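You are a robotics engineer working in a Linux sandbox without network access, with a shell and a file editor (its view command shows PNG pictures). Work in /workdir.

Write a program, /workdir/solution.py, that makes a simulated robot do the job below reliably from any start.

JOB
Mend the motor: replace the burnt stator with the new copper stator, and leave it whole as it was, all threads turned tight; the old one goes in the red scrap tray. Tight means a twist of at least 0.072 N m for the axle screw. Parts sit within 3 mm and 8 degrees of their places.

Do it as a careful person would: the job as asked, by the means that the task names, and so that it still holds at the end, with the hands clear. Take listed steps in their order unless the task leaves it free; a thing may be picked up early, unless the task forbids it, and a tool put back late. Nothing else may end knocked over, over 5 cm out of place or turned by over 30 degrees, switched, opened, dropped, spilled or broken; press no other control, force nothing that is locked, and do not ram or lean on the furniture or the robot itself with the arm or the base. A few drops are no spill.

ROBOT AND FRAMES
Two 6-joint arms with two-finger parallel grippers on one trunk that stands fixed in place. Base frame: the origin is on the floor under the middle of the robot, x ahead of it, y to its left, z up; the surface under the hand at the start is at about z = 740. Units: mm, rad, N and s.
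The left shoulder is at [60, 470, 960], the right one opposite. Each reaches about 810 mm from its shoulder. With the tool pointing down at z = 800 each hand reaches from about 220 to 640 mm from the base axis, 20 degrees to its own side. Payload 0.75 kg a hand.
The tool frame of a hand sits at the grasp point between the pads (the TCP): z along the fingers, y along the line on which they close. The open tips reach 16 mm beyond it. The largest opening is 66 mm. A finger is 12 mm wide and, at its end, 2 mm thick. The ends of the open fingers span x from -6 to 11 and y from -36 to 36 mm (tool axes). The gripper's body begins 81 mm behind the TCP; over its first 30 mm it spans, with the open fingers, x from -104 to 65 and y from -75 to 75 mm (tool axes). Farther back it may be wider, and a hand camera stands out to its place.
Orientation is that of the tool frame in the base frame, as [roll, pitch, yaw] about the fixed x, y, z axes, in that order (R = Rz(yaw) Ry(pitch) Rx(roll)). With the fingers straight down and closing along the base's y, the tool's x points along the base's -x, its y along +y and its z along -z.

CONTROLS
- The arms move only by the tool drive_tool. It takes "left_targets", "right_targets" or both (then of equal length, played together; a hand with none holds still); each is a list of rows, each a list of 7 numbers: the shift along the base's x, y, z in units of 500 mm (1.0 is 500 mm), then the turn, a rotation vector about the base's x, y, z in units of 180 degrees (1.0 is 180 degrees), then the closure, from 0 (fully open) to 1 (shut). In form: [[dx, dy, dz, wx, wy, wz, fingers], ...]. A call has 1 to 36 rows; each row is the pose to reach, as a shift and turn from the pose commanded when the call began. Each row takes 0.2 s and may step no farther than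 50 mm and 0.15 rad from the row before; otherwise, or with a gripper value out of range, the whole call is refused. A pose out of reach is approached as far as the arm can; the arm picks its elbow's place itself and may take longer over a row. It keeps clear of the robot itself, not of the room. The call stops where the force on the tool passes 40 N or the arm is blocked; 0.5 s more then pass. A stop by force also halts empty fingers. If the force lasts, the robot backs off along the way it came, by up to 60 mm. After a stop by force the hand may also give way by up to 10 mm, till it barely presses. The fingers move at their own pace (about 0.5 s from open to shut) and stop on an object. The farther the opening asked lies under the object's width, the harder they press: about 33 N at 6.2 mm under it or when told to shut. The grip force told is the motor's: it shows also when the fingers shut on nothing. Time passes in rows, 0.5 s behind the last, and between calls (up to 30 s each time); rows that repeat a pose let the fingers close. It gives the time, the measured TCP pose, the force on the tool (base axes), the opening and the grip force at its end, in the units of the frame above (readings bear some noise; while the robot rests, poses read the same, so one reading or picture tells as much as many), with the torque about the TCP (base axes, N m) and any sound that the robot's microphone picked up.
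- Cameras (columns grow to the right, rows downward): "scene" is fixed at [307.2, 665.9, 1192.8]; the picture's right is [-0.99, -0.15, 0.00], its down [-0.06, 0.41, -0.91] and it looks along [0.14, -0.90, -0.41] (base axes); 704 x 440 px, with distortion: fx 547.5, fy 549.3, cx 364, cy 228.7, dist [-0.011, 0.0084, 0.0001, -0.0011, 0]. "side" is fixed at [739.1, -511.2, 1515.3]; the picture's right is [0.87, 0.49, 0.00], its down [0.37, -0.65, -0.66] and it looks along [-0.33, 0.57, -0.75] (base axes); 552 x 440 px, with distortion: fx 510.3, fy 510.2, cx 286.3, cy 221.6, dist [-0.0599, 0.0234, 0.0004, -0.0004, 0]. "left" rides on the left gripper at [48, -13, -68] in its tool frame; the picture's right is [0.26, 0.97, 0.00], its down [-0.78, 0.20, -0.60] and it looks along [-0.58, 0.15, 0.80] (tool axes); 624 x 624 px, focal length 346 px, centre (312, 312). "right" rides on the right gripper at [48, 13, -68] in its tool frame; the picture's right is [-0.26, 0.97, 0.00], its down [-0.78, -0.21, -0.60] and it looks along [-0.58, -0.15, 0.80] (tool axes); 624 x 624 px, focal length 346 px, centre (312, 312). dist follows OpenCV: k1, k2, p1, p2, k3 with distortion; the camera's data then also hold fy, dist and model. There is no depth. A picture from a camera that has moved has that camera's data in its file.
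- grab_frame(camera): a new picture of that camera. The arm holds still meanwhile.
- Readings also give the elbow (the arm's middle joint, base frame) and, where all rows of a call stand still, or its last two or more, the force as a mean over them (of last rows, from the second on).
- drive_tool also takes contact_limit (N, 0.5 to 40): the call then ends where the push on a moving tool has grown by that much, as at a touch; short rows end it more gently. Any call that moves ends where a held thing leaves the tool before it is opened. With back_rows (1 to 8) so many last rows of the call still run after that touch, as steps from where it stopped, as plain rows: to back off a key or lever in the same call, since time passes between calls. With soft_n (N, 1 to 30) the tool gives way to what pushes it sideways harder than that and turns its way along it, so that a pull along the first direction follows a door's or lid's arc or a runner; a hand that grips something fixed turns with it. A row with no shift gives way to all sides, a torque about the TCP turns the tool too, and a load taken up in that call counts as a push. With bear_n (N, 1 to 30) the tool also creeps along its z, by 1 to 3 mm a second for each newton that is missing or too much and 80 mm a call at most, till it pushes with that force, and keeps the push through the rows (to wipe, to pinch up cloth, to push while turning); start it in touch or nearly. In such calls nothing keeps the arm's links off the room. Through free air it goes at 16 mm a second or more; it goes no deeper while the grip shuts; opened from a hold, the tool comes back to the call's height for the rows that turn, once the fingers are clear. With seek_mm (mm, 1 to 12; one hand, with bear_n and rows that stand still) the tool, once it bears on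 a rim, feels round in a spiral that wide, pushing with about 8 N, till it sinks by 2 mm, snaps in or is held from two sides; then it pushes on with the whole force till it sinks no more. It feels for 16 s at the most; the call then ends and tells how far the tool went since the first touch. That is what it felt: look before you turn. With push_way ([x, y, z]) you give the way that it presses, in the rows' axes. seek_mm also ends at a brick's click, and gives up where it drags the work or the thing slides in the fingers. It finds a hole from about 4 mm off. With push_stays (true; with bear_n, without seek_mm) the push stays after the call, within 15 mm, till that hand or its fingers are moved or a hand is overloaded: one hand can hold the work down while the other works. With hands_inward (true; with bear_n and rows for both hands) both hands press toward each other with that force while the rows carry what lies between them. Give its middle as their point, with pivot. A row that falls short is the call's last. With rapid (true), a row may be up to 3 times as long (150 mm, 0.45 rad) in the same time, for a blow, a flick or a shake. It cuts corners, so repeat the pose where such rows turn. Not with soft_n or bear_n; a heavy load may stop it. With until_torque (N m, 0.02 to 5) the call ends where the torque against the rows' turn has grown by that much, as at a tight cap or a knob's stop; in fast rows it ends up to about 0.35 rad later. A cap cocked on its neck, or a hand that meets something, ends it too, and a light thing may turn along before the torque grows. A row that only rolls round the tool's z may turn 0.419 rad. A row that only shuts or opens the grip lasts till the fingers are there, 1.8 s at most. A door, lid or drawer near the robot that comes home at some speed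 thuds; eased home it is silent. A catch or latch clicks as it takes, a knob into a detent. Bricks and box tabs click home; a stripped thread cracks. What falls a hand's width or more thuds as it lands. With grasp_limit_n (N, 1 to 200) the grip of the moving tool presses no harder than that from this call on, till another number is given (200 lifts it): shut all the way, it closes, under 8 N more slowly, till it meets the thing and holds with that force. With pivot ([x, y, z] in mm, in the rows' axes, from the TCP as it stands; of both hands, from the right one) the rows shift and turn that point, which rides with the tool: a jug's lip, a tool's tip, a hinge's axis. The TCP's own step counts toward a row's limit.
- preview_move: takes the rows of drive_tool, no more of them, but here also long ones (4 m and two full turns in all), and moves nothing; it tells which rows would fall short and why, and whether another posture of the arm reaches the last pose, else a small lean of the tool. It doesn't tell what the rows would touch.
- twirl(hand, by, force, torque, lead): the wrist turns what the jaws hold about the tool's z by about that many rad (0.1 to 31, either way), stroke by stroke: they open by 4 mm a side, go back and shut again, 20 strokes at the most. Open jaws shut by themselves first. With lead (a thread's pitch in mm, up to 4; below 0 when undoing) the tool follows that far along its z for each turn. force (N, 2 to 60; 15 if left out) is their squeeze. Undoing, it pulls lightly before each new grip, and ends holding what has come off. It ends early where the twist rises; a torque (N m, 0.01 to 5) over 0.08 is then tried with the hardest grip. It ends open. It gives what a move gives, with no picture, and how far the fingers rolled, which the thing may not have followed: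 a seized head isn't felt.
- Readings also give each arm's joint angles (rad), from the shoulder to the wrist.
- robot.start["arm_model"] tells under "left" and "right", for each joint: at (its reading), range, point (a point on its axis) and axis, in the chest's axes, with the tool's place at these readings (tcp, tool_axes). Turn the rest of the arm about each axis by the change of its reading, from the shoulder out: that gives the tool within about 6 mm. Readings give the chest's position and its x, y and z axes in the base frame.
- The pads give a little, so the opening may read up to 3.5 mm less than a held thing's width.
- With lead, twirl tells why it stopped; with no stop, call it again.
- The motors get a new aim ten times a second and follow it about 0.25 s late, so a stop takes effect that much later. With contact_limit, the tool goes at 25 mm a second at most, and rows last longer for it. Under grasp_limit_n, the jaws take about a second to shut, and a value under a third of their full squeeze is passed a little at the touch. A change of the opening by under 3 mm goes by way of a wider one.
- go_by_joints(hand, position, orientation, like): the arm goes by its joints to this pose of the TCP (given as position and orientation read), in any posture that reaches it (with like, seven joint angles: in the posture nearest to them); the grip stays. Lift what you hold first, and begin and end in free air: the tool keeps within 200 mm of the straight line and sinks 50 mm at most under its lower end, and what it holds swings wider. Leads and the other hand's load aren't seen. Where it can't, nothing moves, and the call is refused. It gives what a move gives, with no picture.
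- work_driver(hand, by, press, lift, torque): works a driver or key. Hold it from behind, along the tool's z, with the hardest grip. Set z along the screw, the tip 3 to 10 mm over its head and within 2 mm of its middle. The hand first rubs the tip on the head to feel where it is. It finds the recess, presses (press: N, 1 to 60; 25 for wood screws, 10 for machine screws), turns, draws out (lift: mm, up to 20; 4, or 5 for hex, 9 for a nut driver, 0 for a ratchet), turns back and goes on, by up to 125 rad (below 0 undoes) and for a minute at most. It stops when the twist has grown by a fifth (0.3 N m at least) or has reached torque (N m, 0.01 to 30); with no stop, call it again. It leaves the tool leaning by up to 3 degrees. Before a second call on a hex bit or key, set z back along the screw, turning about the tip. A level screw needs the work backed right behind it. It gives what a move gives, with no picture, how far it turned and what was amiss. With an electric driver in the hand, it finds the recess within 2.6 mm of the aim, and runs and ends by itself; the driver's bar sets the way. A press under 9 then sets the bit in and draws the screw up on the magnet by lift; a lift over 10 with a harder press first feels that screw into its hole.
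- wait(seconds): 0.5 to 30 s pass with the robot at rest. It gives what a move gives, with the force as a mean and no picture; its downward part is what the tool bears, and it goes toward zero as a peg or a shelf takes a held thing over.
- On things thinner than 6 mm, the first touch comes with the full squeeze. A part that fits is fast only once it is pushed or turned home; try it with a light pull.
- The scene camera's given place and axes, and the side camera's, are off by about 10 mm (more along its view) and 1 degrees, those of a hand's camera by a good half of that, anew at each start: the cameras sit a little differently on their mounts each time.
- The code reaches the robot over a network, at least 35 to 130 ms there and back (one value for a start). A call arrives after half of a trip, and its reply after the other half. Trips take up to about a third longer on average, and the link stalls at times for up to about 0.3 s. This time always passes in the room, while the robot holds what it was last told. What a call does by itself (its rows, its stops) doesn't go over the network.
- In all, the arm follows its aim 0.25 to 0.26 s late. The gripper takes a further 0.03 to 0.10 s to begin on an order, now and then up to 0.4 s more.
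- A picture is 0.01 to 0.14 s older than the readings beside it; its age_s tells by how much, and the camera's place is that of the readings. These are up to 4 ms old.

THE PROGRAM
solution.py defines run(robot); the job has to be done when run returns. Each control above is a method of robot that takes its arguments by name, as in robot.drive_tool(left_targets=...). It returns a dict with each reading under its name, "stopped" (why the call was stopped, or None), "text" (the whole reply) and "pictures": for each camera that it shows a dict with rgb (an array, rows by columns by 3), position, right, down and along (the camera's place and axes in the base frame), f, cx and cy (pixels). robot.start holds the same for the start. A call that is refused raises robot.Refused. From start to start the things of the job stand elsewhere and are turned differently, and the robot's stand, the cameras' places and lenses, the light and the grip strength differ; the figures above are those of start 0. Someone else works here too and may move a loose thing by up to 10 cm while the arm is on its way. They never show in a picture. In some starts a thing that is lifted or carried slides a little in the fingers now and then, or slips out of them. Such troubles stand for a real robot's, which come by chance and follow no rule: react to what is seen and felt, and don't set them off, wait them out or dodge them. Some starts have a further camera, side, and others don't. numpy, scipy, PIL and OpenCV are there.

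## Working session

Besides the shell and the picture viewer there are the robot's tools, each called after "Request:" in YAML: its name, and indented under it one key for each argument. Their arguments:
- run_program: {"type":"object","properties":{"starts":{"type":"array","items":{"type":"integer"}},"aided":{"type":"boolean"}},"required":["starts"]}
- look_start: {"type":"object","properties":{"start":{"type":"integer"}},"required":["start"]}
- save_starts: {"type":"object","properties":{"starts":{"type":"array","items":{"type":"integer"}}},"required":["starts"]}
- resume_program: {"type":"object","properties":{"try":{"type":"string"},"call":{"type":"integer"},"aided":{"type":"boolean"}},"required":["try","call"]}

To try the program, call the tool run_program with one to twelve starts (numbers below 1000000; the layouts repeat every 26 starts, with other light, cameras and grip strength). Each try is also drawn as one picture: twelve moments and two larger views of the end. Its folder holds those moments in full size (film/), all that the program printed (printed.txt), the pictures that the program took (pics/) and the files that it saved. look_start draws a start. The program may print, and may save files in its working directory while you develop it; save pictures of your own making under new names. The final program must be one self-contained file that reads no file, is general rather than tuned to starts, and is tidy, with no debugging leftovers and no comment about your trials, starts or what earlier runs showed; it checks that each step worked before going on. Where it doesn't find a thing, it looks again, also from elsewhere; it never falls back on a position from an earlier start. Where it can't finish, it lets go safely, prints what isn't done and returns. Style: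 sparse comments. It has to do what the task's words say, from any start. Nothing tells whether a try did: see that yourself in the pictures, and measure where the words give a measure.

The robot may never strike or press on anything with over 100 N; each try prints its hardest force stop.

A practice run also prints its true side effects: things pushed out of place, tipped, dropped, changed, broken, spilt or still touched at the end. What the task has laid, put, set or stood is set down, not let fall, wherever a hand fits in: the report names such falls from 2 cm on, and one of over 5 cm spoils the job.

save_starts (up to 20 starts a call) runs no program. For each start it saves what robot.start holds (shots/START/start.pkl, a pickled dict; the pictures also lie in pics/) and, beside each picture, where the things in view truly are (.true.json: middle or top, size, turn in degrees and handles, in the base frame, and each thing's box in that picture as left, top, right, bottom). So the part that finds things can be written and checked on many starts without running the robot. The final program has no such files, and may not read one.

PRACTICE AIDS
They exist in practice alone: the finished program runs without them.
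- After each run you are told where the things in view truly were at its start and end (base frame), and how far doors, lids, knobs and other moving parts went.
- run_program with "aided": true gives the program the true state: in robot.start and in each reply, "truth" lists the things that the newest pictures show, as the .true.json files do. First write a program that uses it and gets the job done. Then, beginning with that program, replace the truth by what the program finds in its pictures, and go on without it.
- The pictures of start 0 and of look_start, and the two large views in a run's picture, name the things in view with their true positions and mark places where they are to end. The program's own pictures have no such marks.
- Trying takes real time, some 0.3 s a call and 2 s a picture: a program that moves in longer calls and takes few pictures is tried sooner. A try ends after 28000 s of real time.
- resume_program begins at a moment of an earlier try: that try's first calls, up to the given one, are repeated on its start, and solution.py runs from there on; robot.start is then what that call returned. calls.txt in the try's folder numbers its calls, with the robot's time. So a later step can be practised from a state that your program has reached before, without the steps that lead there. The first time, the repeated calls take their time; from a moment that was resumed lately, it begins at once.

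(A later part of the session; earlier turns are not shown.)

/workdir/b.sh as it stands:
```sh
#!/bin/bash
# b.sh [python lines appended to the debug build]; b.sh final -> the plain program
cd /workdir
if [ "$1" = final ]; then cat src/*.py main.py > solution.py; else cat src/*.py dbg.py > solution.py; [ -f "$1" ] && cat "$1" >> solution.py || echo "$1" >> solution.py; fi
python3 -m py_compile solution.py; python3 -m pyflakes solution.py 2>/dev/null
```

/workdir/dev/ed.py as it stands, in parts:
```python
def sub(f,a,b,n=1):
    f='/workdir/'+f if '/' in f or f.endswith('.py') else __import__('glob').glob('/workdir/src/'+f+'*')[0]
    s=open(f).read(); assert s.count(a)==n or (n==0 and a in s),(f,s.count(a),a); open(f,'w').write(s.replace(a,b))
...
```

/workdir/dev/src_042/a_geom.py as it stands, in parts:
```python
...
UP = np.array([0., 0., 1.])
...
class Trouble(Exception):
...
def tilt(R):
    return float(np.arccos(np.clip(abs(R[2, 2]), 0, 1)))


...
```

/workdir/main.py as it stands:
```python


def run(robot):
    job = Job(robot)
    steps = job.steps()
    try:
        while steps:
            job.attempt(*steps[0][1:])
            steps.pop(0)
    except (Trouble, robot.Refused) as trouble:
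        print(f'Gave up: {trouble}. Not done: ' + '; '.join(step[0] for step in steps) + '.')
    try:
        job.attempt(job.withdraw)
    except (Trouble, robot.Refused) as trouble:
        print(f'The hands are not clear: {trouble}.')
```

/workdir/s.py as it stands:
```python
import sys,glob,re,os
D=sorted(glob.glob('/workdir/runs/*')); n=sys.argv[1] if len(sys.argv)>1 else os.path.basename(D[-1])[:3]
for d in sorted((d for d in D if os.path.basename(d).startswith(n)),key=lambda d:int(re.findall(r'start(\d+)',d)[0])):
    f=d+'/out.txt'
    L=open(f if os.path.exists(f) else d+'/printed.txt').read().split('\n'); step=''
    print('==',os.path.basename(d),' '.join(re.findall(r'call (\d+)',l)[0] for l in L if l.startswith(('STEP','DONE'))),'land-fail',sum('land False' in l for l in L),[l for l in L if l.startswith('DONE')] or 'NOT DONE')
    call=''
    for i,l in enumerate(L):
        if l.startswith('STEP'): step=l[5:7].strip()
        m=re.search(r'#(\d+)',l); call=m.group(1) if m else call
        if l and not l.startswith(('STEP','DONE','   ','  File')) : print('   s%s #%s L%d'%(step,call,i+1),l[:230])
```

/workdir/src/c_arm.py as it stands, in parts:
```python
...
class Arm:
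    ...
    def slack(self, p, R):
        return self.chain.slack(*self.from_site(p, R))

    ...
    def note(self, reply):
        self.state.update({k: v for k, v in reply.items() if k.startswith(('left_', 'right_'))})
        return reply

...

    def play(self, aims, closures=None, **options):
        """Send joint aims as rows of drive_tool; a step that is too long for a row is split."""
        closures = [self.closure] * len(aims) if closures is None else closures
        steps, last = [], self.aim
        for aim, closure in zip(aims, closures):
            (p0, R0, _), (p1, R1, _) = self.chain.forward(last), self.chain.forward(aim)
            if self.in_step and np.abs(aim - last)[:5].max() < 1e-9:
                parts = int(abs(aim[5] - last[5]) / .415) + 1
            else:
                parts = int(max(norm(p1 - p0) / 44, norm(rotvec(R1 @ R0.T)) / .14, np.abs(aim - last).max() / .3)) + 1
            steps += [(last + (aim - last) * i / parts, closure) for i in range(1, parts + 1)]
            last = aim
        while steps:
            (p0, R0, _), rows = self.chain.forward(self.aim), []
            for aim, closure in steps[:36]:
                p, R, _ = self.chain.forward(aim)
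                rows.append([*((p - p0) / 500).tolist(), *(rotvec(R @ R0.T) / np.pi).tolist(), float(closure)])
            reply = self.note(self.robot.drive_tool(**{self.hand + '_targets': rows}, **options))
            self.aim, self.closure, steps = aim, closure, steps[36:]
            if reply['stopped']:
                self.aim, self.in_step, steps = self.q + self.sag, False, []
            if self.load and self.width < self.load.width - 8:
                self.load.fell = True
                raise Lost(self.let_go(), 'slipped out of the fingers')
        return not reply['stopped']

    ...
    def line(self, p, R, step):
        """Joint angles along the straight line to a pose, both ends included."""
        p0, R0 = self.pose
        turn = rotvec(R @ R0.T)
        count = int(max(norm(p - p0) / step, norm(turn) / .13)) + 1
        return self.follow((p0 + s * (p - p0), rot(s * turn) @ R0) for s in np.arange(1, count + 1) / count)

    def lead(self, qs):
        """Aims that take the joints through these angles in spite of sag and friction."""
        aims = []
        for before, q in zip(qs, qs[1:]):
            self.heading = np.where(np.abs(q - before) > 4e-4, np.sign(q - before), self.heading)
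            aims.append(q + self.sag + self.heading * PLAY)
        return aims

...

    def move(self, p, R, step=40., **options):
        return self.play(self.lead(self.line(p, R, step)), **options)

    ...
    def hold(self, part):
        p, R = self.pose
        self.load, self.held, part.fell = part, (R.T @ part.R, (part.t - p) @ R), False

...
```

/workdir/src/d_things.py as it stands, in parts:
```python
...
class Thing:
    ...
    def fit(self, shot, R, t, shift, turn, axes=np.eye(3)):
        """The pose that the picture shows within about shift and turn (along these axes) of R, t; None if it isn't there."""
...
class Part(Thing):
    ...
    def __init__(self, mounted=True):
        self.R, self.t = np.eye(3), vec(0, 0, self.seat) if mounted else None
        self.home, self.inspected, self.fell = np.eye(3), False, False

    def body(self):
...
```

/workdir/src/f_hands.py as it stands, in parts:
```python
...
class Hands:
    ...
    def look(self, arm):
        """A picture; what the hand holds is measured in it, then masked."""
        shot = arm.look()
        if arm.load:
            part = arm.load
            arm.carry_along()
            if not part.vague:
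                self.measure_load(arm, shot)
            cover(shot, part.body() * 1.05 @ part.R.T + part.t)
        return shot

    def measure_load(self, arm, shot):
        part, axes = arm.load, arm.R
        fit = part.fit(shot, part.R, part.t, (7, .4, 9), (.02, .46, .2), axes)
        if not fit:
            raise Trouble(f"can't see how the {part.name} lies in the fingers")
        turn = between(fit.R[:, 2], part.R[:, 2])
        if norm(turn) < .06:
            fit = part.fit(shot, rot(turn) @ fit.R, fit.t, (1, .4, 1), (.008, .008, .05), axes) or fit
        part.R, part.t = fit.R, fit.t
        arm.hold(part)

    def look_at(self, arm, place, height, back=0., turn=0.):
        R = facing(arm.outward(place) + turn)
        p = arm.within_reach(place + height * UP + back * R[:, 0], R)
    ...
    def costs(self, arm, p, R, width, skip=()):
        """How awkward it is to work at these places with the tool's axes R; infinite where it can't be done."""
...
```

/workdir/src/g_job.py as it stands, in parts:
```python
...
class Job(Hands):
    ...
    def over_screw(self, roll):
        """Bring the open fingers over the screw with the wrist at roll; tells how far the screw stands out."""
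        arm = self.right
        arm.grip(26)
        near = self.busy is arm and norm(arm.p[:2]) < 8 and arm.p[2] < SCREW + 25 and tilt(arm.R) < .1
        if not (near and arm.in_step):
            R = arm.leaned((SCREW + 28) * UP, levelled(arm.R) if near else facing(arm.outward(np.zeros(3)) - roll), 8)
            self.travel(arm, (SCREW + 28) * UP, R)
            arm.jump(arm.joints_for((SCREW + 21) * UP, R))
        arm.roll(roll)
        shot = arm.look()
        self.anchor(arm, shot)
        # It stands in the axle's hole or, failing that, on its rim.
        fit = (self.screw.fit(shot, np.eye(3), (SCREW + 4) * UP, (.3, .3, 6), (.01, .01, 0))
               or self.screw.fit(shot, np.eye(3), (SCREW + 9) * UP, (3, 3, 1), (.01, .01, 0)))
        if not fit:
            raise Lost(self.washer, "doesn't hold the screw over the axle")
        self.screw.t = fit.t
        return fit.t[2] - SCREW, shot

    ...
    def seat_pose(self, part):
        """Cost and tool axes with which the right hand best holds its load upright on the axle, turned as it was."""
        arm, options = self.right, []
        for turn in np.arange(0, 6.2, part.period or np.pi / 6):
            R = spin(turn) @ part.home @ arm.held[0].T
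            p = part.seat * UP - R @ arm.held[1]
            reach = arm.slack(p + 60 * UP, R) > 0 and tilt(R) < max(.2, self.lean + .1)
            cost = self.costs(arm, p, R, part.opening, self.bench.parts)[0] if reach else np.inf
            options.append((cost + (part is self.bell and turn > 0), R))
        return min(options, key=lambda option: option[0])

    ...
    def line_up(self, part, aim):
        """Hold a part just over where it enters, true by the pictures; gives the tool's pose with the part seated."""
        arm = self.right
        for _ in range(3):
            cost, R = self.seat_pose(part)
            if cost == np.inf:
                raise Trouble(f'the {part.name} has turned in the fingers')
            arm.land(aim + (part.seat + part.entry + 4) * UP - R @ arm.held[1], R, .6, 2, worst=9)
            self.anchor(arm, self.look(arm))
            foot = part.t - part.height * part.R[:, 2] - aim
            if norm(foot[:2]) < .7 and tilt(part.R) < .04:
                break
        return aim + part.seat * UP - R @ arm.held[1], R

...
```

```bash
cd /workdir && cat dev/ed.py && cp -r src dev/src_050 && python3 - <<'E'
exec(open('/workdir/dev/ed.py').read())
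sub('f', """            if not part.vague:
                self.measure_load(arm, shot)
""", """            part.measured = not part.vague and self.measure_load(arm, shot)
""")
sub('f', """        if not fit:
            raise Trouble(f"can't see how the {part.name} lies in the fingers")
        turn""", """        if not fit:
            return False
        turn""")
sub('f', """        part.R, part.t = fit.R, fit.t
        arm.hold(part)

    def look_at""", """        part.R, part.t = fit.R, fit.t
        arm.hold(part)
        return True

    def look_at""")
sub('d', """        self.home, self.inspected, self.fell = np.eye(3), False, False
""", """        self.home = np.eye(3)
        self.inspected = self.measured = self.fell = False
""")
sub('g', """            reach = arm.slack(p + 60 * UP, R) > 0 and tilt(R) < max(.2, self.lean + .1)
            cost = self.costs(arm, p, R, part.opening, self.bench.parts)[0] if reach else np.inf
""", """            able = part.measured and arm.slack(p + 60 * UP, R) > 0 and tilt(R) < max(.2, self.lean + .1)
            cost = self.costs(arm, p, R, part.opening, self.bench.parts)[0] if able else np.inf
""")
sub('g', """raise Trouble(f'the {part.name} has turned in the fingers')""", """raise Trouble(f"the {part.name} doesn't lie true in the fingers")""")
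sub('c', """            reply = self.note(self.robot.drive_tool(**{self.hand + '_targets': rows}, **options))
""", """            try:
                reply = self.note(self.robot.drive_tool(**{self.hand + '_targets': rows}))
            except self.robot.Refused as refusal:
                raise Trouble(f'a move was refused ({refusal})')
""")
sub('c', "def play(self, aims, closures=None, **options):", "def play(self, aims, closures=None):")
sub('c', """    def move(self, p, R, step=40., **options):
        return self.play(self.lead(self.line(p, R, step)), **options)""", """    def move(self, p, R, step=40.):
        return self.play(self.lead(self.line(p, R, step)))""")
s=open('main.py').read().replace('except (Trouble, robot.Refused) as trouble','except Exception as trouble'); open('main.py','w').write(s)
E
grep -n "closures\|options" src/*.py; ./b.sh "$(cat dev/x_slip.py; echo "SLIP.update(left=3, span=(2,9))")"
```

```text
def sub(f,a,b,n=1):
    f='/workdir/'+f if '/' in f or f.endswith('.py') else __import__('glob').glob('/workdir/src/'+f+'*')[0]
    s=open(f).read(); assert s.count(a)==n or (n==0 and a in s),(f,s.count(a),a); open(f,'w').write(s.replace(a,b))
def cut(f,a,b,new=''):
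    f='/workdir/'+f if '/' in f or f.endswith('.py') else __import__('glob').glob('/workdir/src/'+f+'*')[0]
    s=open(f).read(); assert s.count(a)==1,(f,s.count(a),a); i=s.index(a); j=len(s) if b is None else s.index(b,i+1); open(f,'w').write(s[:i]+new+s[j:])
src/c_arm.py:116:    def play(self, aims, closures=None):
src/c_arm.py:118:        closures = [self.closure] * len(aims) if closures is None else closures
src/c_arm.py:120:        for aim, closure in zip(aims, closures):
src/g_job.py:188:        arm, options = self.right, []
src/g_job.py:194:            options.append((cost + (part is self.bell and turn > 0), R))
src/g_job.py:195:        return min(options, key=lambda option: option[0])
```

Request:
run_program:
  starts: [116,117,118,119,120,121,122,123]
  aided: true

```text
start 116: the program ran to its end; ended at 587 s after 431 calls; force stops 0; side effects: lm bell is still touched; picture: runs/051_start116/film.png
truly, at the start (base frame, mm): copper stator middle [403.0, -77.0, 754.0], turned 91.0 degrees; ball bearing middle [465.0, -100.0, 798.0], turned -90.0 degrees; rotor bell middle [465.0, -100.0, 792.0], turned -90.0 degrees; brass cup washer middle [465.0, -100.0, 812.0], turned -90.0 degrees; axle screw middle [465.0, -100.0, 811.0], turned -90.0 degrees; burnt stator middle [465.0, -100.0, 784.0], turned -90.0 degrees; scrap top [335.0, 96.0, 744.0], turned -77.0 degrees; red scrap tray middle [335.0, 96.0, 756.0], turned -77.0 degrees; yellow screwdriver middle [558.0, -278.0, 824.0], turned -82.0 degrees; stator holder middle [480.0, 115.0, 749.0], turned -90.0 degrees; screwdriver holder middle [555.0, -259.0, 768.0], turned -82.0 degrees; motor leaflet middle [737.0, -138.0, 873.0], turned -93.0 degrees
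truly, at the end (base frame, mm): copper stator middle [465.0, -100.0, 784.0], turned 88.0 degrees; ball bearing middle [465.0, -100.0, 798.0], turned -69.0 degrees; rotor bell middle [465.0, -100.0, 792.0], turned -116.0 degrees; brass cup washer middle [400.0, -79.0, 749.0], turned -118.0 degrees; axle screw middle [404.0, -82.0, 747.0], turned 59.0 degrees; burnt stator middle [325.0, 88.0, 752.0], turned -90.0 degrees; scrap top [335.0, 96.0, 744.0], turned -77.0 degrees; red scrap tray middle [335.0, 96.0, 756.0], turned -77.0 degrees; screwdriver holder middle [555.0, -259.0, 768.0], turned -82.0 degrees; stator holder middle [480.0, 115.0, 749.0], turned -90.0 degrees; yellow screwdriver middle [558.0, -278.0, 824.0], turned -82.0 degrees; motor leaflet middle [737.0, -138.0, 873.0], turned -93.0 degrees

start 117: the program ran to its end; ended at 550 s after 365 calls; force stops 0; side effects: none; picture: runs/051_start117/film.png
truly, at the start (base frame, mm): copper stator middle [364.0, -11.0, 749.0], turned -157.0 degrees; ball bearing middle [465.0, -100.0, 798.0], turned -90.0 degrees; rotor bell middle [465.0, -100.0, 792.0], turned -90.0 degrees; brass cup washer middle [465.0, -100.0, 812.0], turned -90.0 degrees; axle screw middle [465.0, -100.0, 811.0], turned -90.0 degrees; burnt stator middle [465.0, -100.0, 784.0], turned -90.0 degrees; scrap top [348.0, 138.0, 744.0], turned -56.0 degrees; yellow screwdriver middle [340.0, -339.0, 824.0], turned -110.0 degrees; screwdriver holder middle [347.0, -320.0, 768.0], turned -110.0 degrees; red scrap tray middle [348.0, 138.0, 756.0], turned -56.0 degrees; stator holder middle [480.0, 115.0, 749.0], turned -90.0 degrees; motor leaflet middle [707.0, -120.0, 873.0], turned -71.0 degrees
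truly, at the end (base frame, mm): copper stator middle [465.0, -100.0, 784.0], turned -150.0 degrees; ball bearing middle [465.0, -100.0, 798.0], turned -92.0 degrees; rotor bell middle [465.0, -100.0, 792.0], turned -90.0 degrees; brass cup washer middle [465.0, -100.0, 812.0], turned -90.0 degrees; axle screw middle [465.0, -100.0, 811.0], turned 21.0 degrees; burnt stator middle [340.0, 111.0, 752.0], turned -59.0 degrees; scrap top [347.0, 138.0, 744.0], turned -56.0 degrees; yellow screwdriver middle [340.0, -339.0, 824.0], turned -110.0 degrees; screwdriver holder middle [347.0, -320.0, 768.0], turned -110.0 degrees; red scrap tray middle [347.0, 138.0, 756.0], turned -56.0 degrees; stator holder middle [480.0, 115.0, 749.0], turned -90.0 degrees

start 118: the program ran to its end; ended at 760 s after 520 calls; force stops 0; side effects: none; picture: runs/051_start118/film.png
truly, at the start (base frame, mm): copper stator middle [483.0, 187.0, 749.0], turned 150.0 degrees; ball bearing middle [465.0, -100.0, 798.0], turned -90.0 degrees; rotor bell middle [465.0, -100.0, 792.0], turned -90.0 degrees; brass cup washer middle [465.0, -100.0, 812.0], turned -90.0 degrees; axle screw middle [465.0, -100.0, 811.0], turned -90.0 degrees; burnt stator middle [465.0, -100.0, 784.0], turned -90.0 degrees; scrap top [358.0, 172.0, 744.0], turned -95.0 degrees; red scrap tray middle [358.0, 172.0, 756.0], turned -95.0 degrees; stator holder middle [480.0, 115.0, 749.0], turned -90.0 degrees; yellow screwdriver middle [392.0, -375.0, 824.0], turned -82.0 degrees; screwdriver holder middle [389.0, -356.0, 768.0], turned -82.0 degrees; motor leaflet middle [666.0, -51.0, 873.0], turned -94.0 degrees
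truly, at the end (base frame, mm): copper stator middle [465.0, -100.0, 784.0], turned 120.0 degrees; ball bearing middle [465.0, -100.0, 798.0], turned -149.0 degrees; rotor bell middle [466.0, -100.0, 792.0], turned -90.0 degrees; brass cup washer middle [465.0, -100.0, 812.0], turned -150.0 degrees; axle screw middle [465.0, -100.0, 811.0], turned 2.0 degrees; burnt stator middle [361.0, 175.0, 752.0], turned -58.0 degrees; scrap top [358.0, 172.0, 744.0], turned -95.0 degrees; yellow screwdriver middle [392.0, -375.0, 824.0], turned -82.0 degrees; screwdriver holder middle [389.0, -356.0, 768.0], turned -82.0 degrees; red scrap tray middle [358.0, 172.0, 756.0], turned -95.0 degrees; stator holder middle [480.0, 115.0, 749.0], turned -90.0 degrees

start 119: the program ran to its end; ended at 674 s after 455 calls; force stops 0; side effects: none; picture: runs/051_start119/film.png
truly, at the start (base frame, mm): copper stator middle [355.0, 87.0, 749.0], turned 31.0 degrees; ball bearing middle [465.0, -50.0, 798.0], turned -90.0 degrees; rotor bell middle [465.0, -50.0, 792.0], turned -90.0 degrees; brass cup washer middle [465.0, -50.0, 812.0], turned -90.0 degrees; axle screw middle [465.0, -50.0, 811.0], turned -90.0 degrees; burnt stator middle [465.0, -50.0, 784.0], turned -90.0 degrees; scrap top [325.0, 247.0, 744.0], turned -113.0 degrees; red scrap tray middle [325.0, 247.0, 756.0], turned -113.0 degrees; yellow screwdriver middle [545.0, -246.0, 824.0], turned -95.0 degrees; stator holder middle [480.0, 165.0, 749.0], turned -90.0 degrees; screwdriver holder middle [547.0, -226.0, 768.0], turned -95.0 degrees; motor leaflet middle [737.0, 9.0, 873.0], turned -97.0 degrees
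truly, at the end (base frame, mm): copper stator middle [465.0, -50.0, 784.0], turned 31.0 degrees; ball bearing middle [465.0, -50.0, 798.0], turned -90.0 degrees; rotor bell middle [465.0, -49.0, 792.0], turned -90.0 degrees; brass cup washer middle [465.0, -50.0, 812.0], turned 84.0 degrees; axle screw middle [465.0, -50.0, 811.0], turned 1.0 degrees; burnt stator middle [327.0, 247.0, 752.0], turned -59.0 degrees; scrap top [324.0, 245.0, 744.0], turned -112.0 degrees; red scrap tray middle [324.0, 245.0, 756.0], turned -112.0 degrees; yellow screwdriver middle [545.0, -246.0, 824.0], turned -95.0 degrees; screwdriver holder middle [547.0, -226.0, 768.0], turned -95.0 degrees; stator holder middle [480.0, 165.0, 749.0], turned -90.0 degrees

start 120: the program ran to its end; ended at 433 s after 279 calls; force stops 0; side effects: lm bell on the floor; picture: runs/051_start120/film.png
truly, at the start (base frame, mm): copper stator middle [366.0, -80.0, 755.0], turned 167.0 degrees; ball bearing middle [465.0, -200.0, 798.0], turned -90.0 degrees; rotor bell middle [465.0, -200.0, 792.0], turned -90.0 degrees; brass cup washer middle [465.0, -200.0, 812.0], turned -90.0 degrees; axle screw middle [465.0, -200.0, 811.0], turned -90.0 degrees; burnt stator middle [465.0, -200.0, 784.0], turned -90.0 degrees; scrap top [342.0, 69.0, 744.0], turned -110.0 degrees; yellow screwdriver middle [531.0, -433.0, 824.0], turned -71.0 degrees; screwdriver holder middle [525.0, -414.0, 768.0], turned -71.0 degrees; red scrap tray middle [342.0, 69.0, 756.0], turned -110.0 degrees; stator holder middle [414.0, -70.0, 749.0], turned -100.0 degrees; motor leaflet middle [733.0, -98.0, 873.0], turned -82.0 degrees
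truly, at the end (base frame, mm): copper stator middle [366.0, -80.0, 755.0], turned 167.0 degrees; ball bearing middle [465.0, -200.0, 798.0], turned -89.0 degrees; rotor bell middle [164.0, -958.0, 16.0], turned -47.0 degrees; brass cup washer middle [400.0, -220.0, 744.0], turned -57.0 degrees; axle screw middle [369.0, -224.0, 743.0], turned 137.0 degrees; burnt stator middle [465.0, -200.0, 784.0], turned -89.0 degrees; scrap top [342.0, 69.0, 744.0], turned -110.0 degrees; red scrap tray middle [342.0, 69.0, 756.0], turned -110.0 degrees; yellow screwdriver middle [531.0, -433.0, 824.0], turned -71.0 degrees; stator holder middle [414.0, -70.0, 749.0], turned -100.0 degrees; screwdriver holder middle [525.0, -414.0, 768.0], turned -71.0 degrees

start 121: the program ran to its end; ended at 639 s after 478 calls; force stops 0; side effects: lm bell is still touched; picture: runs/051_start121/film.png
truly, at the start (base frame, mm): copper stator middle [590.0, -57.0, 749.0], turned 78.0 degrees; rotor bell middle [465.0, -100.0, 792.0], turned -90.0 degrees; brass cup washer middle [465.0, -100.0, 812.0], turned -90.0 degrees; axle screw middle [465.0, -100.0, 811.0], turned -90.0 degrees; scrap top [334.0, -69.0, 744.0], turned 64.0 degrees; yellow screwdriver middle [573.0, -308.0, 824.0], turned -63.0 degrees; red scrap tray middle [334.0, -69.0, 756.0], turned 64.0 degrees; screwdriver holder middle [564.0, -290.0, 768.0], turned -63.0 degrees; stator holder middle [480.0, 115.0, 749.0], turned -90.0 degrees; motor leaflet middle [756.0, -178.0, 873.0], turned -87.0 degrees
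truly, at the end (base frame, mm): copper stator middle [465.0, -100.0, 784.0], turned 30.0 degrees; ball bearing middle [465.0, -100.0, 798.0], turned -29.0 degrees; rotor bell middle [466.0, -100.0, 792.0], turned -103.0 degrees; brass cup washer middle [465.0, -99.0, 813.0], turned 130.0 degrees; axle screw middle [465.0, -100.0, 816.0], turned 134.0 degrees; burnt stator middle [335.0, -71.0, 752.0], turned -87.0 degrees; scrap top [334.0, -69.0, 744.0], turned 64.0 degrees; red scrap tray middle [334.0, -69.0, 756.0], turned 64.0 degrees; stator holder middle [480.0, 115.0, 749.0], turned -90.0 degrees; screwdriver holder middle [564.0, -290.0, 768.0], turned -63.0 degrees; yellow screwdriver middle [573.0, -308.0, 824.0], turned -63.0 degrees; motor leaflet middle [756.0, -178.0, 873.0], turned -87.0 degrees

start 122: the program ran to its end; ended at 368 s after 255 calls; force stops 0; side effects: lm burnt on the floor; picture: runs/051_start122/film.png
truly, at the start (base frame, mm): copper stator middle [451.0, -152.0, 754.0], turned 6.0 degrees; ball bearing middle [515.0, -200.0, 798.0], turned -90.0 degrees; rotor bell middle [515.0, -200.0, 792.0], turned -90.0 degrees; brass cup washer middle [515.0, -200.0, 812.0], turned -90.0 degrees; axle screw middle [515.0, -200.0, 811.0], turned -90.0 degrees; burnt stator middle [515.0, -200.0, 784.0], turned -90.0 degrees; scrap top [390.0, 112.0, 744.0], turned -96.0 degrees; red scrap tray middle [390.0, 112.0, 756.0], turned -96.0 degrees; yellow screwdriver middle [414.0, -449.0, 824.0], turned -52.0 degrees; stator holder middle [530.0, 15.0, 749.0], turned -90.0 degrees; screwdriver holder middle [401.0, -434.0, 768.0], turned -52.0 degrees; motor leaflet middle [717.0, -217.0, 873.0], turned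 -86.0 degrees
truly, at the end (base frame, mm): copper stator middle [451.0, -152.0, 754.0], turned 6.0 degrees; ball bearing middle [424.0, -287.0, 745.0], turned -90.0 degrees; rotor bell middle [519.0, -323.0, 756.0], turned -89.0 degrees; brass cup washer middle [520.0, -323.0, 776.0], turned -89.0 degrees; axle screw middle [520.0, -323.0, 774.0], turned 33.0 degrees; scrap top [390.0, 112.0, 744.0], turned -96.0 degrees; motor leaflet middle [717.0, -217.0, 873.0], turned -86.0 degrees; screwdriver holder middle [401.0, -434.0, 768.0], turned -52.0 degrees; yellow screwdriver middle [414.0, -449.0, 824.0], turned -52.0 degrees; stator holder middle [530.0, 15.0, 749.0], turned -90.0 degrees; red scrap tray middle [390.0, 112.0, 756.0], turned -96.0 degrees

start 123: the program ran to its end; ended at 595 s after 413 calls; force stops 0; side effects: none; picture: runs/051_start123/film.png
truly, at the start (base frame, mm): copper stator middle [549.0, -135.0, 749.0], turned 111.0 degrees; ball bearing middle [465.0, -100.0, 798.0], turned -90.0 degrees; rotor bell middle [465.0, -100.0, 792.0], turned -90.0 degrees; brass cup washer middle [465.0, -100.0, 812.0], turned -90.0 degrees; axle screw middle [465.0, -100.0, 811.0], turned -90.0 degrees; burnt stator middle [465.0, -100.0, 784.0], turned -90.0 degrees; scrap top [351.0, 99.0, 744.0], turned -78.0 degrees; yellow screwdriver middle [480.0, -301.0, 824.0], turned -75.0 degrees; red scrap tray middle [351.0, 99.0, 756.0], turned -78.0 degrees; screwdriver holder middle [475.0, -281.0, 768.0], turned -75.0 degrees; stator holder middle [480.0, 115.0, 749.0], turned -90.0 degrees; motor leaflet middle [750.0, -175.0, 873.0], turned -105.0 degrees
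truly, at the end (base frame, mm): copper stator middle [465.0, -100.0, 784.0], turned 120.0 degrees; ball bearing middle [465.0, -100.0, 798.0], turned -91.0 degrees; rotor bell middle [464.0, -100.0, 792.0], turned -90.0 degrees; brass cup washer middle [465.0, -100.0, 812.0], turned -55.0 degrees; axle screw middle [465.0, -100.0, 811.0], turned 131.0 degrees; burnt stator middle [339.0, 86.0, 752.0], turned -90.0 degrees; scrap top [351.0, 99.0, 744.0], turned -78.0 degrees; yellow screwdriver middle [480.0, -301.0, 824.0], turned -75.0 degrees; screwdriver holder middle [475.0, -281.0, 768.0], turned -75.0 degrees; red scrap tray middle [351.0, 99.0, 756.0], turned -78.0 degrees; stator holder middle [480.0, 115.0, 749.0], turned -90.0 degrees
```

```bash
cd /workdir && python3 s.py 051 | cut -c1-260
```

```text
== 051_start116 0 34 37 92 114 141 188 226 277 333 land-fail 1 NOT DONE
   s4 #125 L118 SLIP bearing from [-93. -74.  99.] -> TRUE [-62. -50.  -5.] y-90 t0 (0)
   s4 #125 L119 the bearing slipped out of the fingers; trying again
   s4 #125 L120   HUNT bearing [-95.97 -75.3   91.7 ]
   s5 #152 L134 SLIP burnt stator from [ 1.  1. 88.] -> TRUE [ 0.  0. 34.] y-89 t0 (0)
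   s5 #152 L135 the burnt stator slipped out of the fingers; trying again
   s5 #152 L136   HUNT burnt stator [-0.57  0.82 90.44]
   s8 #291 L272 SLIP rotor bell from [ 2.  3. 79.] -> TRUE [-6.  1. 49.] y-91 t24 (0) TRUE [-65.  21.  -1.] y-118 t90 (0) TRUE [-61.  18.  -3.] y59 t109 (0)
   s8 #291 L273 the rotor bell slipped out of the fingers; trying again
   s8 #291 L274   HUNT rotor bell [11.   -7.7  90.97]
   s9 #340 L326 the washer doesn't hold the screw over the axle; trying again
   s9 #340 L327   HUNT washer [ 0.  0. 67.]
   s9 #357 L343 the washer is not where it was; trying again
   s9 #357 L344   HUNT washer [280.8  177.34   1.89]
   s9 #386 L380 the washer is not where it was; trying again
   s9 #386 L381   HUNT washer [-64.53  19.26  -3.05]
   s9 #401 L393 the washer is not where it was; trying again
   s9 #401 L394   HUNT washer [-62.66  19.67  -2.12]
   s9 #416 L406 the washer is not where it was; trying again
   s9 #416 L407   HUNT washer [-62.92  19.37  -1.13]
   s9 #431 L419 Traceback (most recent call last):
   s9 #431 L439 <run_path>.Lost: the washer is not where it was
== 051_start117 0 34 37 89 117 168 192 240 271 298 361 365 land-fail 2 ['DONE call 365, 550 s, real 803 s, cpu 55 s, 219 MB']
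   s3 #98 L96 SLIP rotor bell from [-112.  -50.   61.] -> TRUE [-114.  -51.    6.] y-90 t0 (0) TRUE [-114.  -51.   26.] y-90 t0 (0) TRUE [-115.  -51.   24.] y35 t0 (0)
   s3 #98 L97 the rotor bell slipped out of the fingers; trying again
   s3 #98 L98   HUNT rotor bell [-114.2   -52.32   62.95]
   s4 #125 L117 SLIP bearing from [ 1. -1. 88.] -> TRUE [ 0.  0. 48.] y-91 t0 (0)
   s4 #125 L118 the bearing slipped out of the fingers; trying again
   s4 #125 L119   HUNT bearing [-0.73 -2.05 80.87]
   s4 #155 L143 SLIP bearing from [   5. -111.   18.] -> TRUE [   4. -110.   -5.] y-91 t0 (0)
   s4 #155 L144 the bearing slipped out of the fingers; trying again
   s4 #155 L145   HUNT bearing [   3.3  -112.06   10.27]
== 051_start118 0 34 37 88 115 135 189 248 313 389 516 520 land-fail 4 ['DONE call 520, 760 s, real 1141 s, cpu 70 s, 213 MB']
   s3 #96 L95 SLIP rotor bell from [-113.   -1.  108.] -> TRUE [-94.  -5.   6.] y-90 t0 (0) TRUE [-95.  -9.  26.] y-88 t0 (0) TRUE [-95.  -8.  24.] y62 t0 (0)
   s3 #96 L96 the rotor bell slipped out of the fingers; trying again
   s3 #96 L97   HUNT rotor bell [-115.52   -2.46  110.94]
   s5 #148 L133 SLIP burnt stator from [ 1.  0. 56.] -> TRUE [ 0.  0. 34.] y-91 t0 (0)
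   s7 #259 L232 SLIP bearing from [  3. -34.  97.] -> TRUE [  1. -75.  -5.] y-88 t0 (0)
   s7 #259 L233 the bearing slipped out of the fingers; trying again
   s7 #259 L234   HUNT bearing [  1.05 -35.62  90.04]
   s9 #396 L349 the washer doesn't hold the screw over the axle; trying again
   s9 #396 L350   HUNT washer [ 0.  0. 67.]
== 051_start119 0 34 37 100 149 171 215 281 312 358 450 455 land-fail 3 ['DONE call 455, 674 s, real 1001 s, cpu 68 s, 217 MB']
   s3 #112 L94 SLIP rotor bell from [-1. -1. 79.] -> TRUE [ 0.  0. 42.] y-90 t0 (0) TRUE [ 0. -1. 62.] y-92 t0 (0) TRUE [ 0.  0. 66.] y37 t0 (0)
   s3 #112 L95 the rotor bell slipped out of the fingers; trying again
   s3 #112 L96   HUNT rotor bell [-1.81 -1.8  83.92]
   s5 #206 L174 SLIP burnt stator from [-136.  298.   25.] -> TRUE [-138.  297.    2.] y-60 t0 (0)
   s6 #233 L204 SLIP copper stator from [-156.   70.   36.] -> TRUE [-156.   75.   -1.] y31 t0 (0)
   s6 #233 L205 the copper stator slipped out of the fingers; trying again
   s6 #233 L206   HUNT copper stator [-157.78   74.63   30.57]
   s9 #435 L396   #435 644s drive_tool {} stopped in row 7 (right hand): the held thing left the tool; the commanded pose is now the measured one []
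== 051_start120 0 34 37 89 land-fail 0 NOT DONE
   s3 #99 L93 SLIP rotor bell from [ 1.  1. 99.] -> TRUE [-5. -3. 49.] y-89 t23 (0) TRUE [-65. -20.  -6.] y-57 t0 (0) TRUE [-76.  12.  -7.] y176 t81 (0)
   s3 #99 L94 the rotor bell slipped out of the fingers; trying again
   s3 #99 L95   HUNT rotor bell [ -0.79  -0.29 102.69]
   s3 #129 L116   #129 210s drive_tool {} None ['heard: thud, thud, thud']
   s3 #129 L117 SLIP rotor bell from [-111.  -26.  105.] -> TRUE [-367. -800. -716.] y112 t113 (0) TRUE [-65. -20.  -6.] y-57 t0 (0) TRUE [-96. -24.  -7.] y137 t81 (0)
   s3 #129 L118 the rotor bell slipped out of the fingers; trying again
   s3 #129 L119   HUNT rotor bell [-116.72  -28.58  106.71]
   s3 #170 L157 can't find the rotor bell; trying again
   s3 #170 L158   HUNT rotor bell [-116.72  -28.58  106.71]
   s3 #206 L189 can't find the rotor bell; trying again
   s3 #206 L190   HUNT rotor bell [-116.72  -28.58  106.71]
   s3 #242 L221 can't find the rotor bell; trying again
   s3 #242 L222   HUNT rotor bell [-116.72  -28.58  106.71]
   s3 #278 L253 Traceback (most recent call last):
   s3 #278 L264 <run_path>.Trouble: can't find the rotor bell
== 051_start121 0 34 37 92 143 173 195 248 302 324 land-fail 3 NOT DONE
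   s3 #102 L100 SLIP rotor bell from [ -1.  -0. 104.] -> TRUE [-7. -4. 50.] y-84 t26 (0) TRUE [-21. -12.  67.] y-74 t40 (0) TRUE [-20. -12.  67.] y26 t58 (0)
   s3 #102 L101 the rotor bell slipped out of the fingers; trying again
   s3 #102 L102   HUNT rotor bell [ -2.92  -1.24 110.86]
   s3 #134 L128 SLIP rotor bell from [ -15. -121.   33.] -> TRUE [ -19. -121.    6.] y-90 t0 (0) TRUE [ -21. -123.   26.] y-79 t0 (0) TRUE [ -20. -123.   24.] y27 t0 (0)
   s4 #160 L150 SLIP bearing from [-101. -110.   20.] -> TRUE [-103. -108.   -5.] y-88 t0 (0)
   s4 #160 L151 the bearing slipped out of the fingers; trying again
   s4 #160 L152   HUNT bearing [-102.23 -112.39   12.42]
   s7 #255 L241 the bearing is not where it was; trying again
   s7 #255 L242   HUNT bearing [-106.39 -106.8     0.4 ]
   s9 #333 L329   #333 454s drive_tool {} stopped in row 8 (right hand): the held thing left the tool; the commanded pose is now the measured one []
   s9 #341 L335 the washer doesn't hold the screw over the axle; trying again
   s9 #341 L336   HUNT washer [ 0.  0. 67.]
   s9 #363 L356 the washer is not where it was; trying again
   s9 #363 L357   HUNT washer [-5.93  3.53 70.99]
   s9 #405 L405 the washer doesn't lie true in the fingers; trying again
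   s9 #417 L415 the washer is not where it was; trying again
   s9 #417 L416   HUNT washer [-76.78 -97.84  -1.  ]
   s9 #456 L458 the washer doesn't hold the screw over the axle; trying again
   s9 #456 L459   HUNT washer [ 0.  0. 67.]
   s9 #478 L479 Traceback (most recent call last):
   s9 #478 L499 <run_path>.Lost: the washer is not where it was
== 051_start122 0 34 37 90 111 132 land-fail 0 NOT DONE
   s5 #140 L134 SLIP burnt stator from [-25.  55. 101.] -> TRUE [-14.  -7.  46.] y-66 t91 (0)
   s5 #140 L135 the burnt stator slipped out of the fingers; trying again
   s5 #140 L136   HUNT burnt stator [-27.13  52.74  98.18]
   s5 #157 L145 the burnt stator isn't in the grip as it should be; trying again
   s5 #165 L146   #165 242s drive_tool {} None ['heard: thud']
   s5 #165 L147   HUNT burnt stator [ 0.  0. 42.]
   s5 #201 L178 can't find the burnt stator; trying again
   s5 #201 L179   HUNT burnt stator [ 0.  0. 42.]
   s5 #210 L189 the burnt stator is not where it was; trying again
   s5 #210 L190   HUNT burnt stator [ 23.22 -32.57   7.  ]
   s5 #246 L223 can't find the burnt stator; trying again
   s5 #246 L224   HUNT burnt stator [ 23.22 -32.57   7.  ]
   s5 #255 L234 Traceback (most recent call last):
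   s5 #255 L248 <run_path>.Lost: the burnt stator is not where it was
== 051_start123 0 34 37 89 139 168 195 226 255 279 409 413 land-fail 2 ['DONE call 413, 595 s, real 853 s, cpu 65 s, 214 MB']
   s3 #98 L95 SLIP rotor bell from [  2.   2. 101.] -> TRUE [-4. -4. 49.] y-88 t21 (0) TRUE [-12. -12.  66.] y-86 t21 (0) TRUE [-12. -12.  66.] y51 t38 (0)
   s3 #98 L96 the rotor bell slipped out of the fingers; trying again
   s3 #98 L97   HUNT rotor bell [ -1.06   0.2  104.16]
   s3 #130 L121 SLIP rotor bell from [-114.   -1.   33.] -> TRUE [-117.    0.    6.] y-90 t0 (0) TRUE [-120.   -2.   26.] y-100 t0 (0) TRUE [-120.   -2.   25.] y53 t0 (0)
   s4 #149 L139 SLIP bearing from [-63. -63.  99.] -> TRUE [-38. -37.   5.] y-91 t0 (0)
   s4 #149 L140 the bearing slipped out of the fingers; trying again
   s4 #149 L141   HUNT bearing [-64.99 -64.79  91.58]
   s9 #286 L278 the washer doesn't hold the screw over the axle; trying again
   s9 #286 L279   HUNT washer [ 0.  0. 67.]
   s9 #299 L293 the washer is not where it was; trying again
   s9 #299 L294   HUNT washer [-10.23   2.6   76.66]
```

```bash
cd /workdir && for r in runs/02[7-9]_* runs/03*_* runs/04*_* runs/050_*; do inj=$(grep -c "SLIP" $r/solution.py); f=$r/out.txt; [ -f $f ] || f=$r/printed.txt; n=$(grep -c -E "slipped|held thing left" $f); c=$(wc -l < $r/calls.txt); [ $inj = 0 ] && echo -n "$(basename $r):$c:$(grep -c 'slipped' $f) "; done; echo; grep -B6 -A3 slipped runs/045_*/printed.txt runs/040_*/out.txt runs/041_*/out.txt | cut -c1-220 | head -60
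```

```text
027_start12:26:0 028_start0:24:0 028_start14:19:0 028_start2:26:0 028_start20:26:0 028_start25:26:0 028_start3:26:0 028_start5:26:0 028_start8:26:0 029_start1:259:0 030_start1:13:0 031_start1:400:0 032_start0:279:0 032_start12:788:0 032_start14:887:1 032_start17:536:2 032_start2:910:0 032_start25:929:4 032_start6:1087:1 032_start8:171:0 033_start6:110:0 034_start6:87:0 035_start2:79:0 036_start6:79:0 037_start0:2126:0 037_start2:479:0 037_start6:605:1 037_start8:2089:0 038_start0:321:0 038_start14:343:0 038_start2:440:0 038_start25:340:0 039_start2:453:0 040_start10::0 040_start11::0 040_start12:343:0 040_start13::0 040_start15:34:0 040_start16:362:0 040_start3:396:0 040_start4:338:0 040_start5:580:0 040_start7:361:0 040_start8:358:0 040_start9:435:1 041_start10:393:0 041_start11:325:0 041_start13:326:0 041_start15:376:0 041_start17:363:1 041_start23:405:0 041_start24:379:0 041_start5:385:0 045_start53:377:0 045_start58:458:0 045_start61:327:0 045_start64:383:0 045_start66:368:0 045_start68:366:0 045_start73:352:1 045_start74:456:0 046_start33:413:0 047_start28:626:0 048_start34::0 049_start35:379:0 049_start36:511:0 049_start38:432:0 049_start41:485:2 050_start104:353:0 050_start106:468:0 050_start107:316:0 050_start108:322:0 050_start109:382:0 050_start111:319:0 050_start114:396:0 050_start115:346:0 
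runs/045_start73/printed.txt:the bearing slipped out of the fingers; trying again
--
runs/040_start9/out.txt-    #233 gripped [-135.38   13.01   11.83] w 40.1
runs/040_start9/out.txt-    lifted [-135.74   11.89   30.8 ] w 40.1 held [2.81 0.   3.9 ]
runs/040_start9/out.txt-      #235 fit copper stator m0.54 s0.72 n103 [-137.87   10.18   26.7 ] d [ 0.13 -0.03 -0.2 ] [-0.3  0.2] y6.0 TRUE [-138.   11.   18.] y-114 t0 (0)
runs/040_start9/out.txt-      #235 fit copper stator m0.54 s0.70 n100 [-137.87   10.19   26.7 ] d [ 0.01  0.01 -0.01] [-0.4  0.2] y5.9 TRUE [-138.   11.   18.] y-114 t0 (0)
runs/040_start9/out.txt-      held [ 2.71 -0.1   4.11] [-0.2  0.2] w 40.1
runs/040_start9/out.txt-  #236 443s drive_tool {} stopped in row 4 (right hand): the held thing left the tool; the commanded pose is now the measured one []
runs/040_start9/out.txt:the copper stator slipped out of the fingers; trying again
runs/040_start9/out.txt-  HUNT copper stator [-137.14    9.84   98.87]
runs/040_start9/out.txt-    #242 travel right 3 [-154.  -15.  120.] yaw 55 lean 0 miss [-0.  0. -2.]
runs/040_start9/out.txt-      #244 fit copper stator NONE [ 0.  0. 42.] TRUE [-139.   14.   -1.] y-122 t0 (0)
--
runs/041_start17/out.txt-      #219 fit bearing m0.93 s0.94 n118 [-90.71 -99.74   0.87] d [-0.22 -0.07  0.75] [-0.1  0.2] y-0.2 TRUE [-91. -99.  -5.] y-107 t0 (0)
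runs/041_start17/out.txt-      land True 1 at [-88.11 -98.25  31.87] miss [1.26 1.26 2.49] [ 0.3 -0.4  0. ] sag [ -1. -19.  -6.   1.   2.  -1.]
runs/041_start17/out.txt-      #221 fit bearing m0.96 s0.96 n121 [-90.32 -99.78   0.66] d [ 0.39 -0.04 -0.21] [-0.   0.2] y-0.2 TRUE [-91. -99.  -5.] y-107 t0 (0)
runs/041_start17/out.txt-      land True 2 at [-87.71 -98.28   7.66] miss [-0.41 -0.03 -0.46] [-0.1 -0.1  0.1] sag [ -2. -19.  -5.   4.   1.  -3.]
runs/041_start17/out.txt-      #224 fit bearing m0.97 s0.88 n111 [-90.71 -99.8    1.2 ] d [-0.39 -0.02  0.54] [0.2 0.2] y-0.2 TRUE [-91. -99.  -5.] y-107 t0 (0)
runs/041_start17/out.txt-    #225 gripped [-87.62 -98.32   7.21] w 20.5
runs/041_start17/out.txt:the bearing slipped out of the fingers; trying again
runs/041_start17/out.txt-  #227 340s drive_tool {} stopped in row 1 (right hand): the held thing left the tool; the commanded pose is now the measured one []
runs/041_start17/out.txt-  HUNT bearing [ -90.09 -101.03   22.86]
runs/041_start17/out.txt-    #231 travel right 2 [-113. -121.  120.] yaw 41 lean 0 miss [-1. -1.  0.]bash: runs/040_start10/calls.txt: No such file or directory
bash: runs/040_start11/calls.txt: No such file or directory
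bash: runs/040_start13/calls.txt: No such file or directory
bash: runs/048_start34/calls.txt: No such file or directory
```

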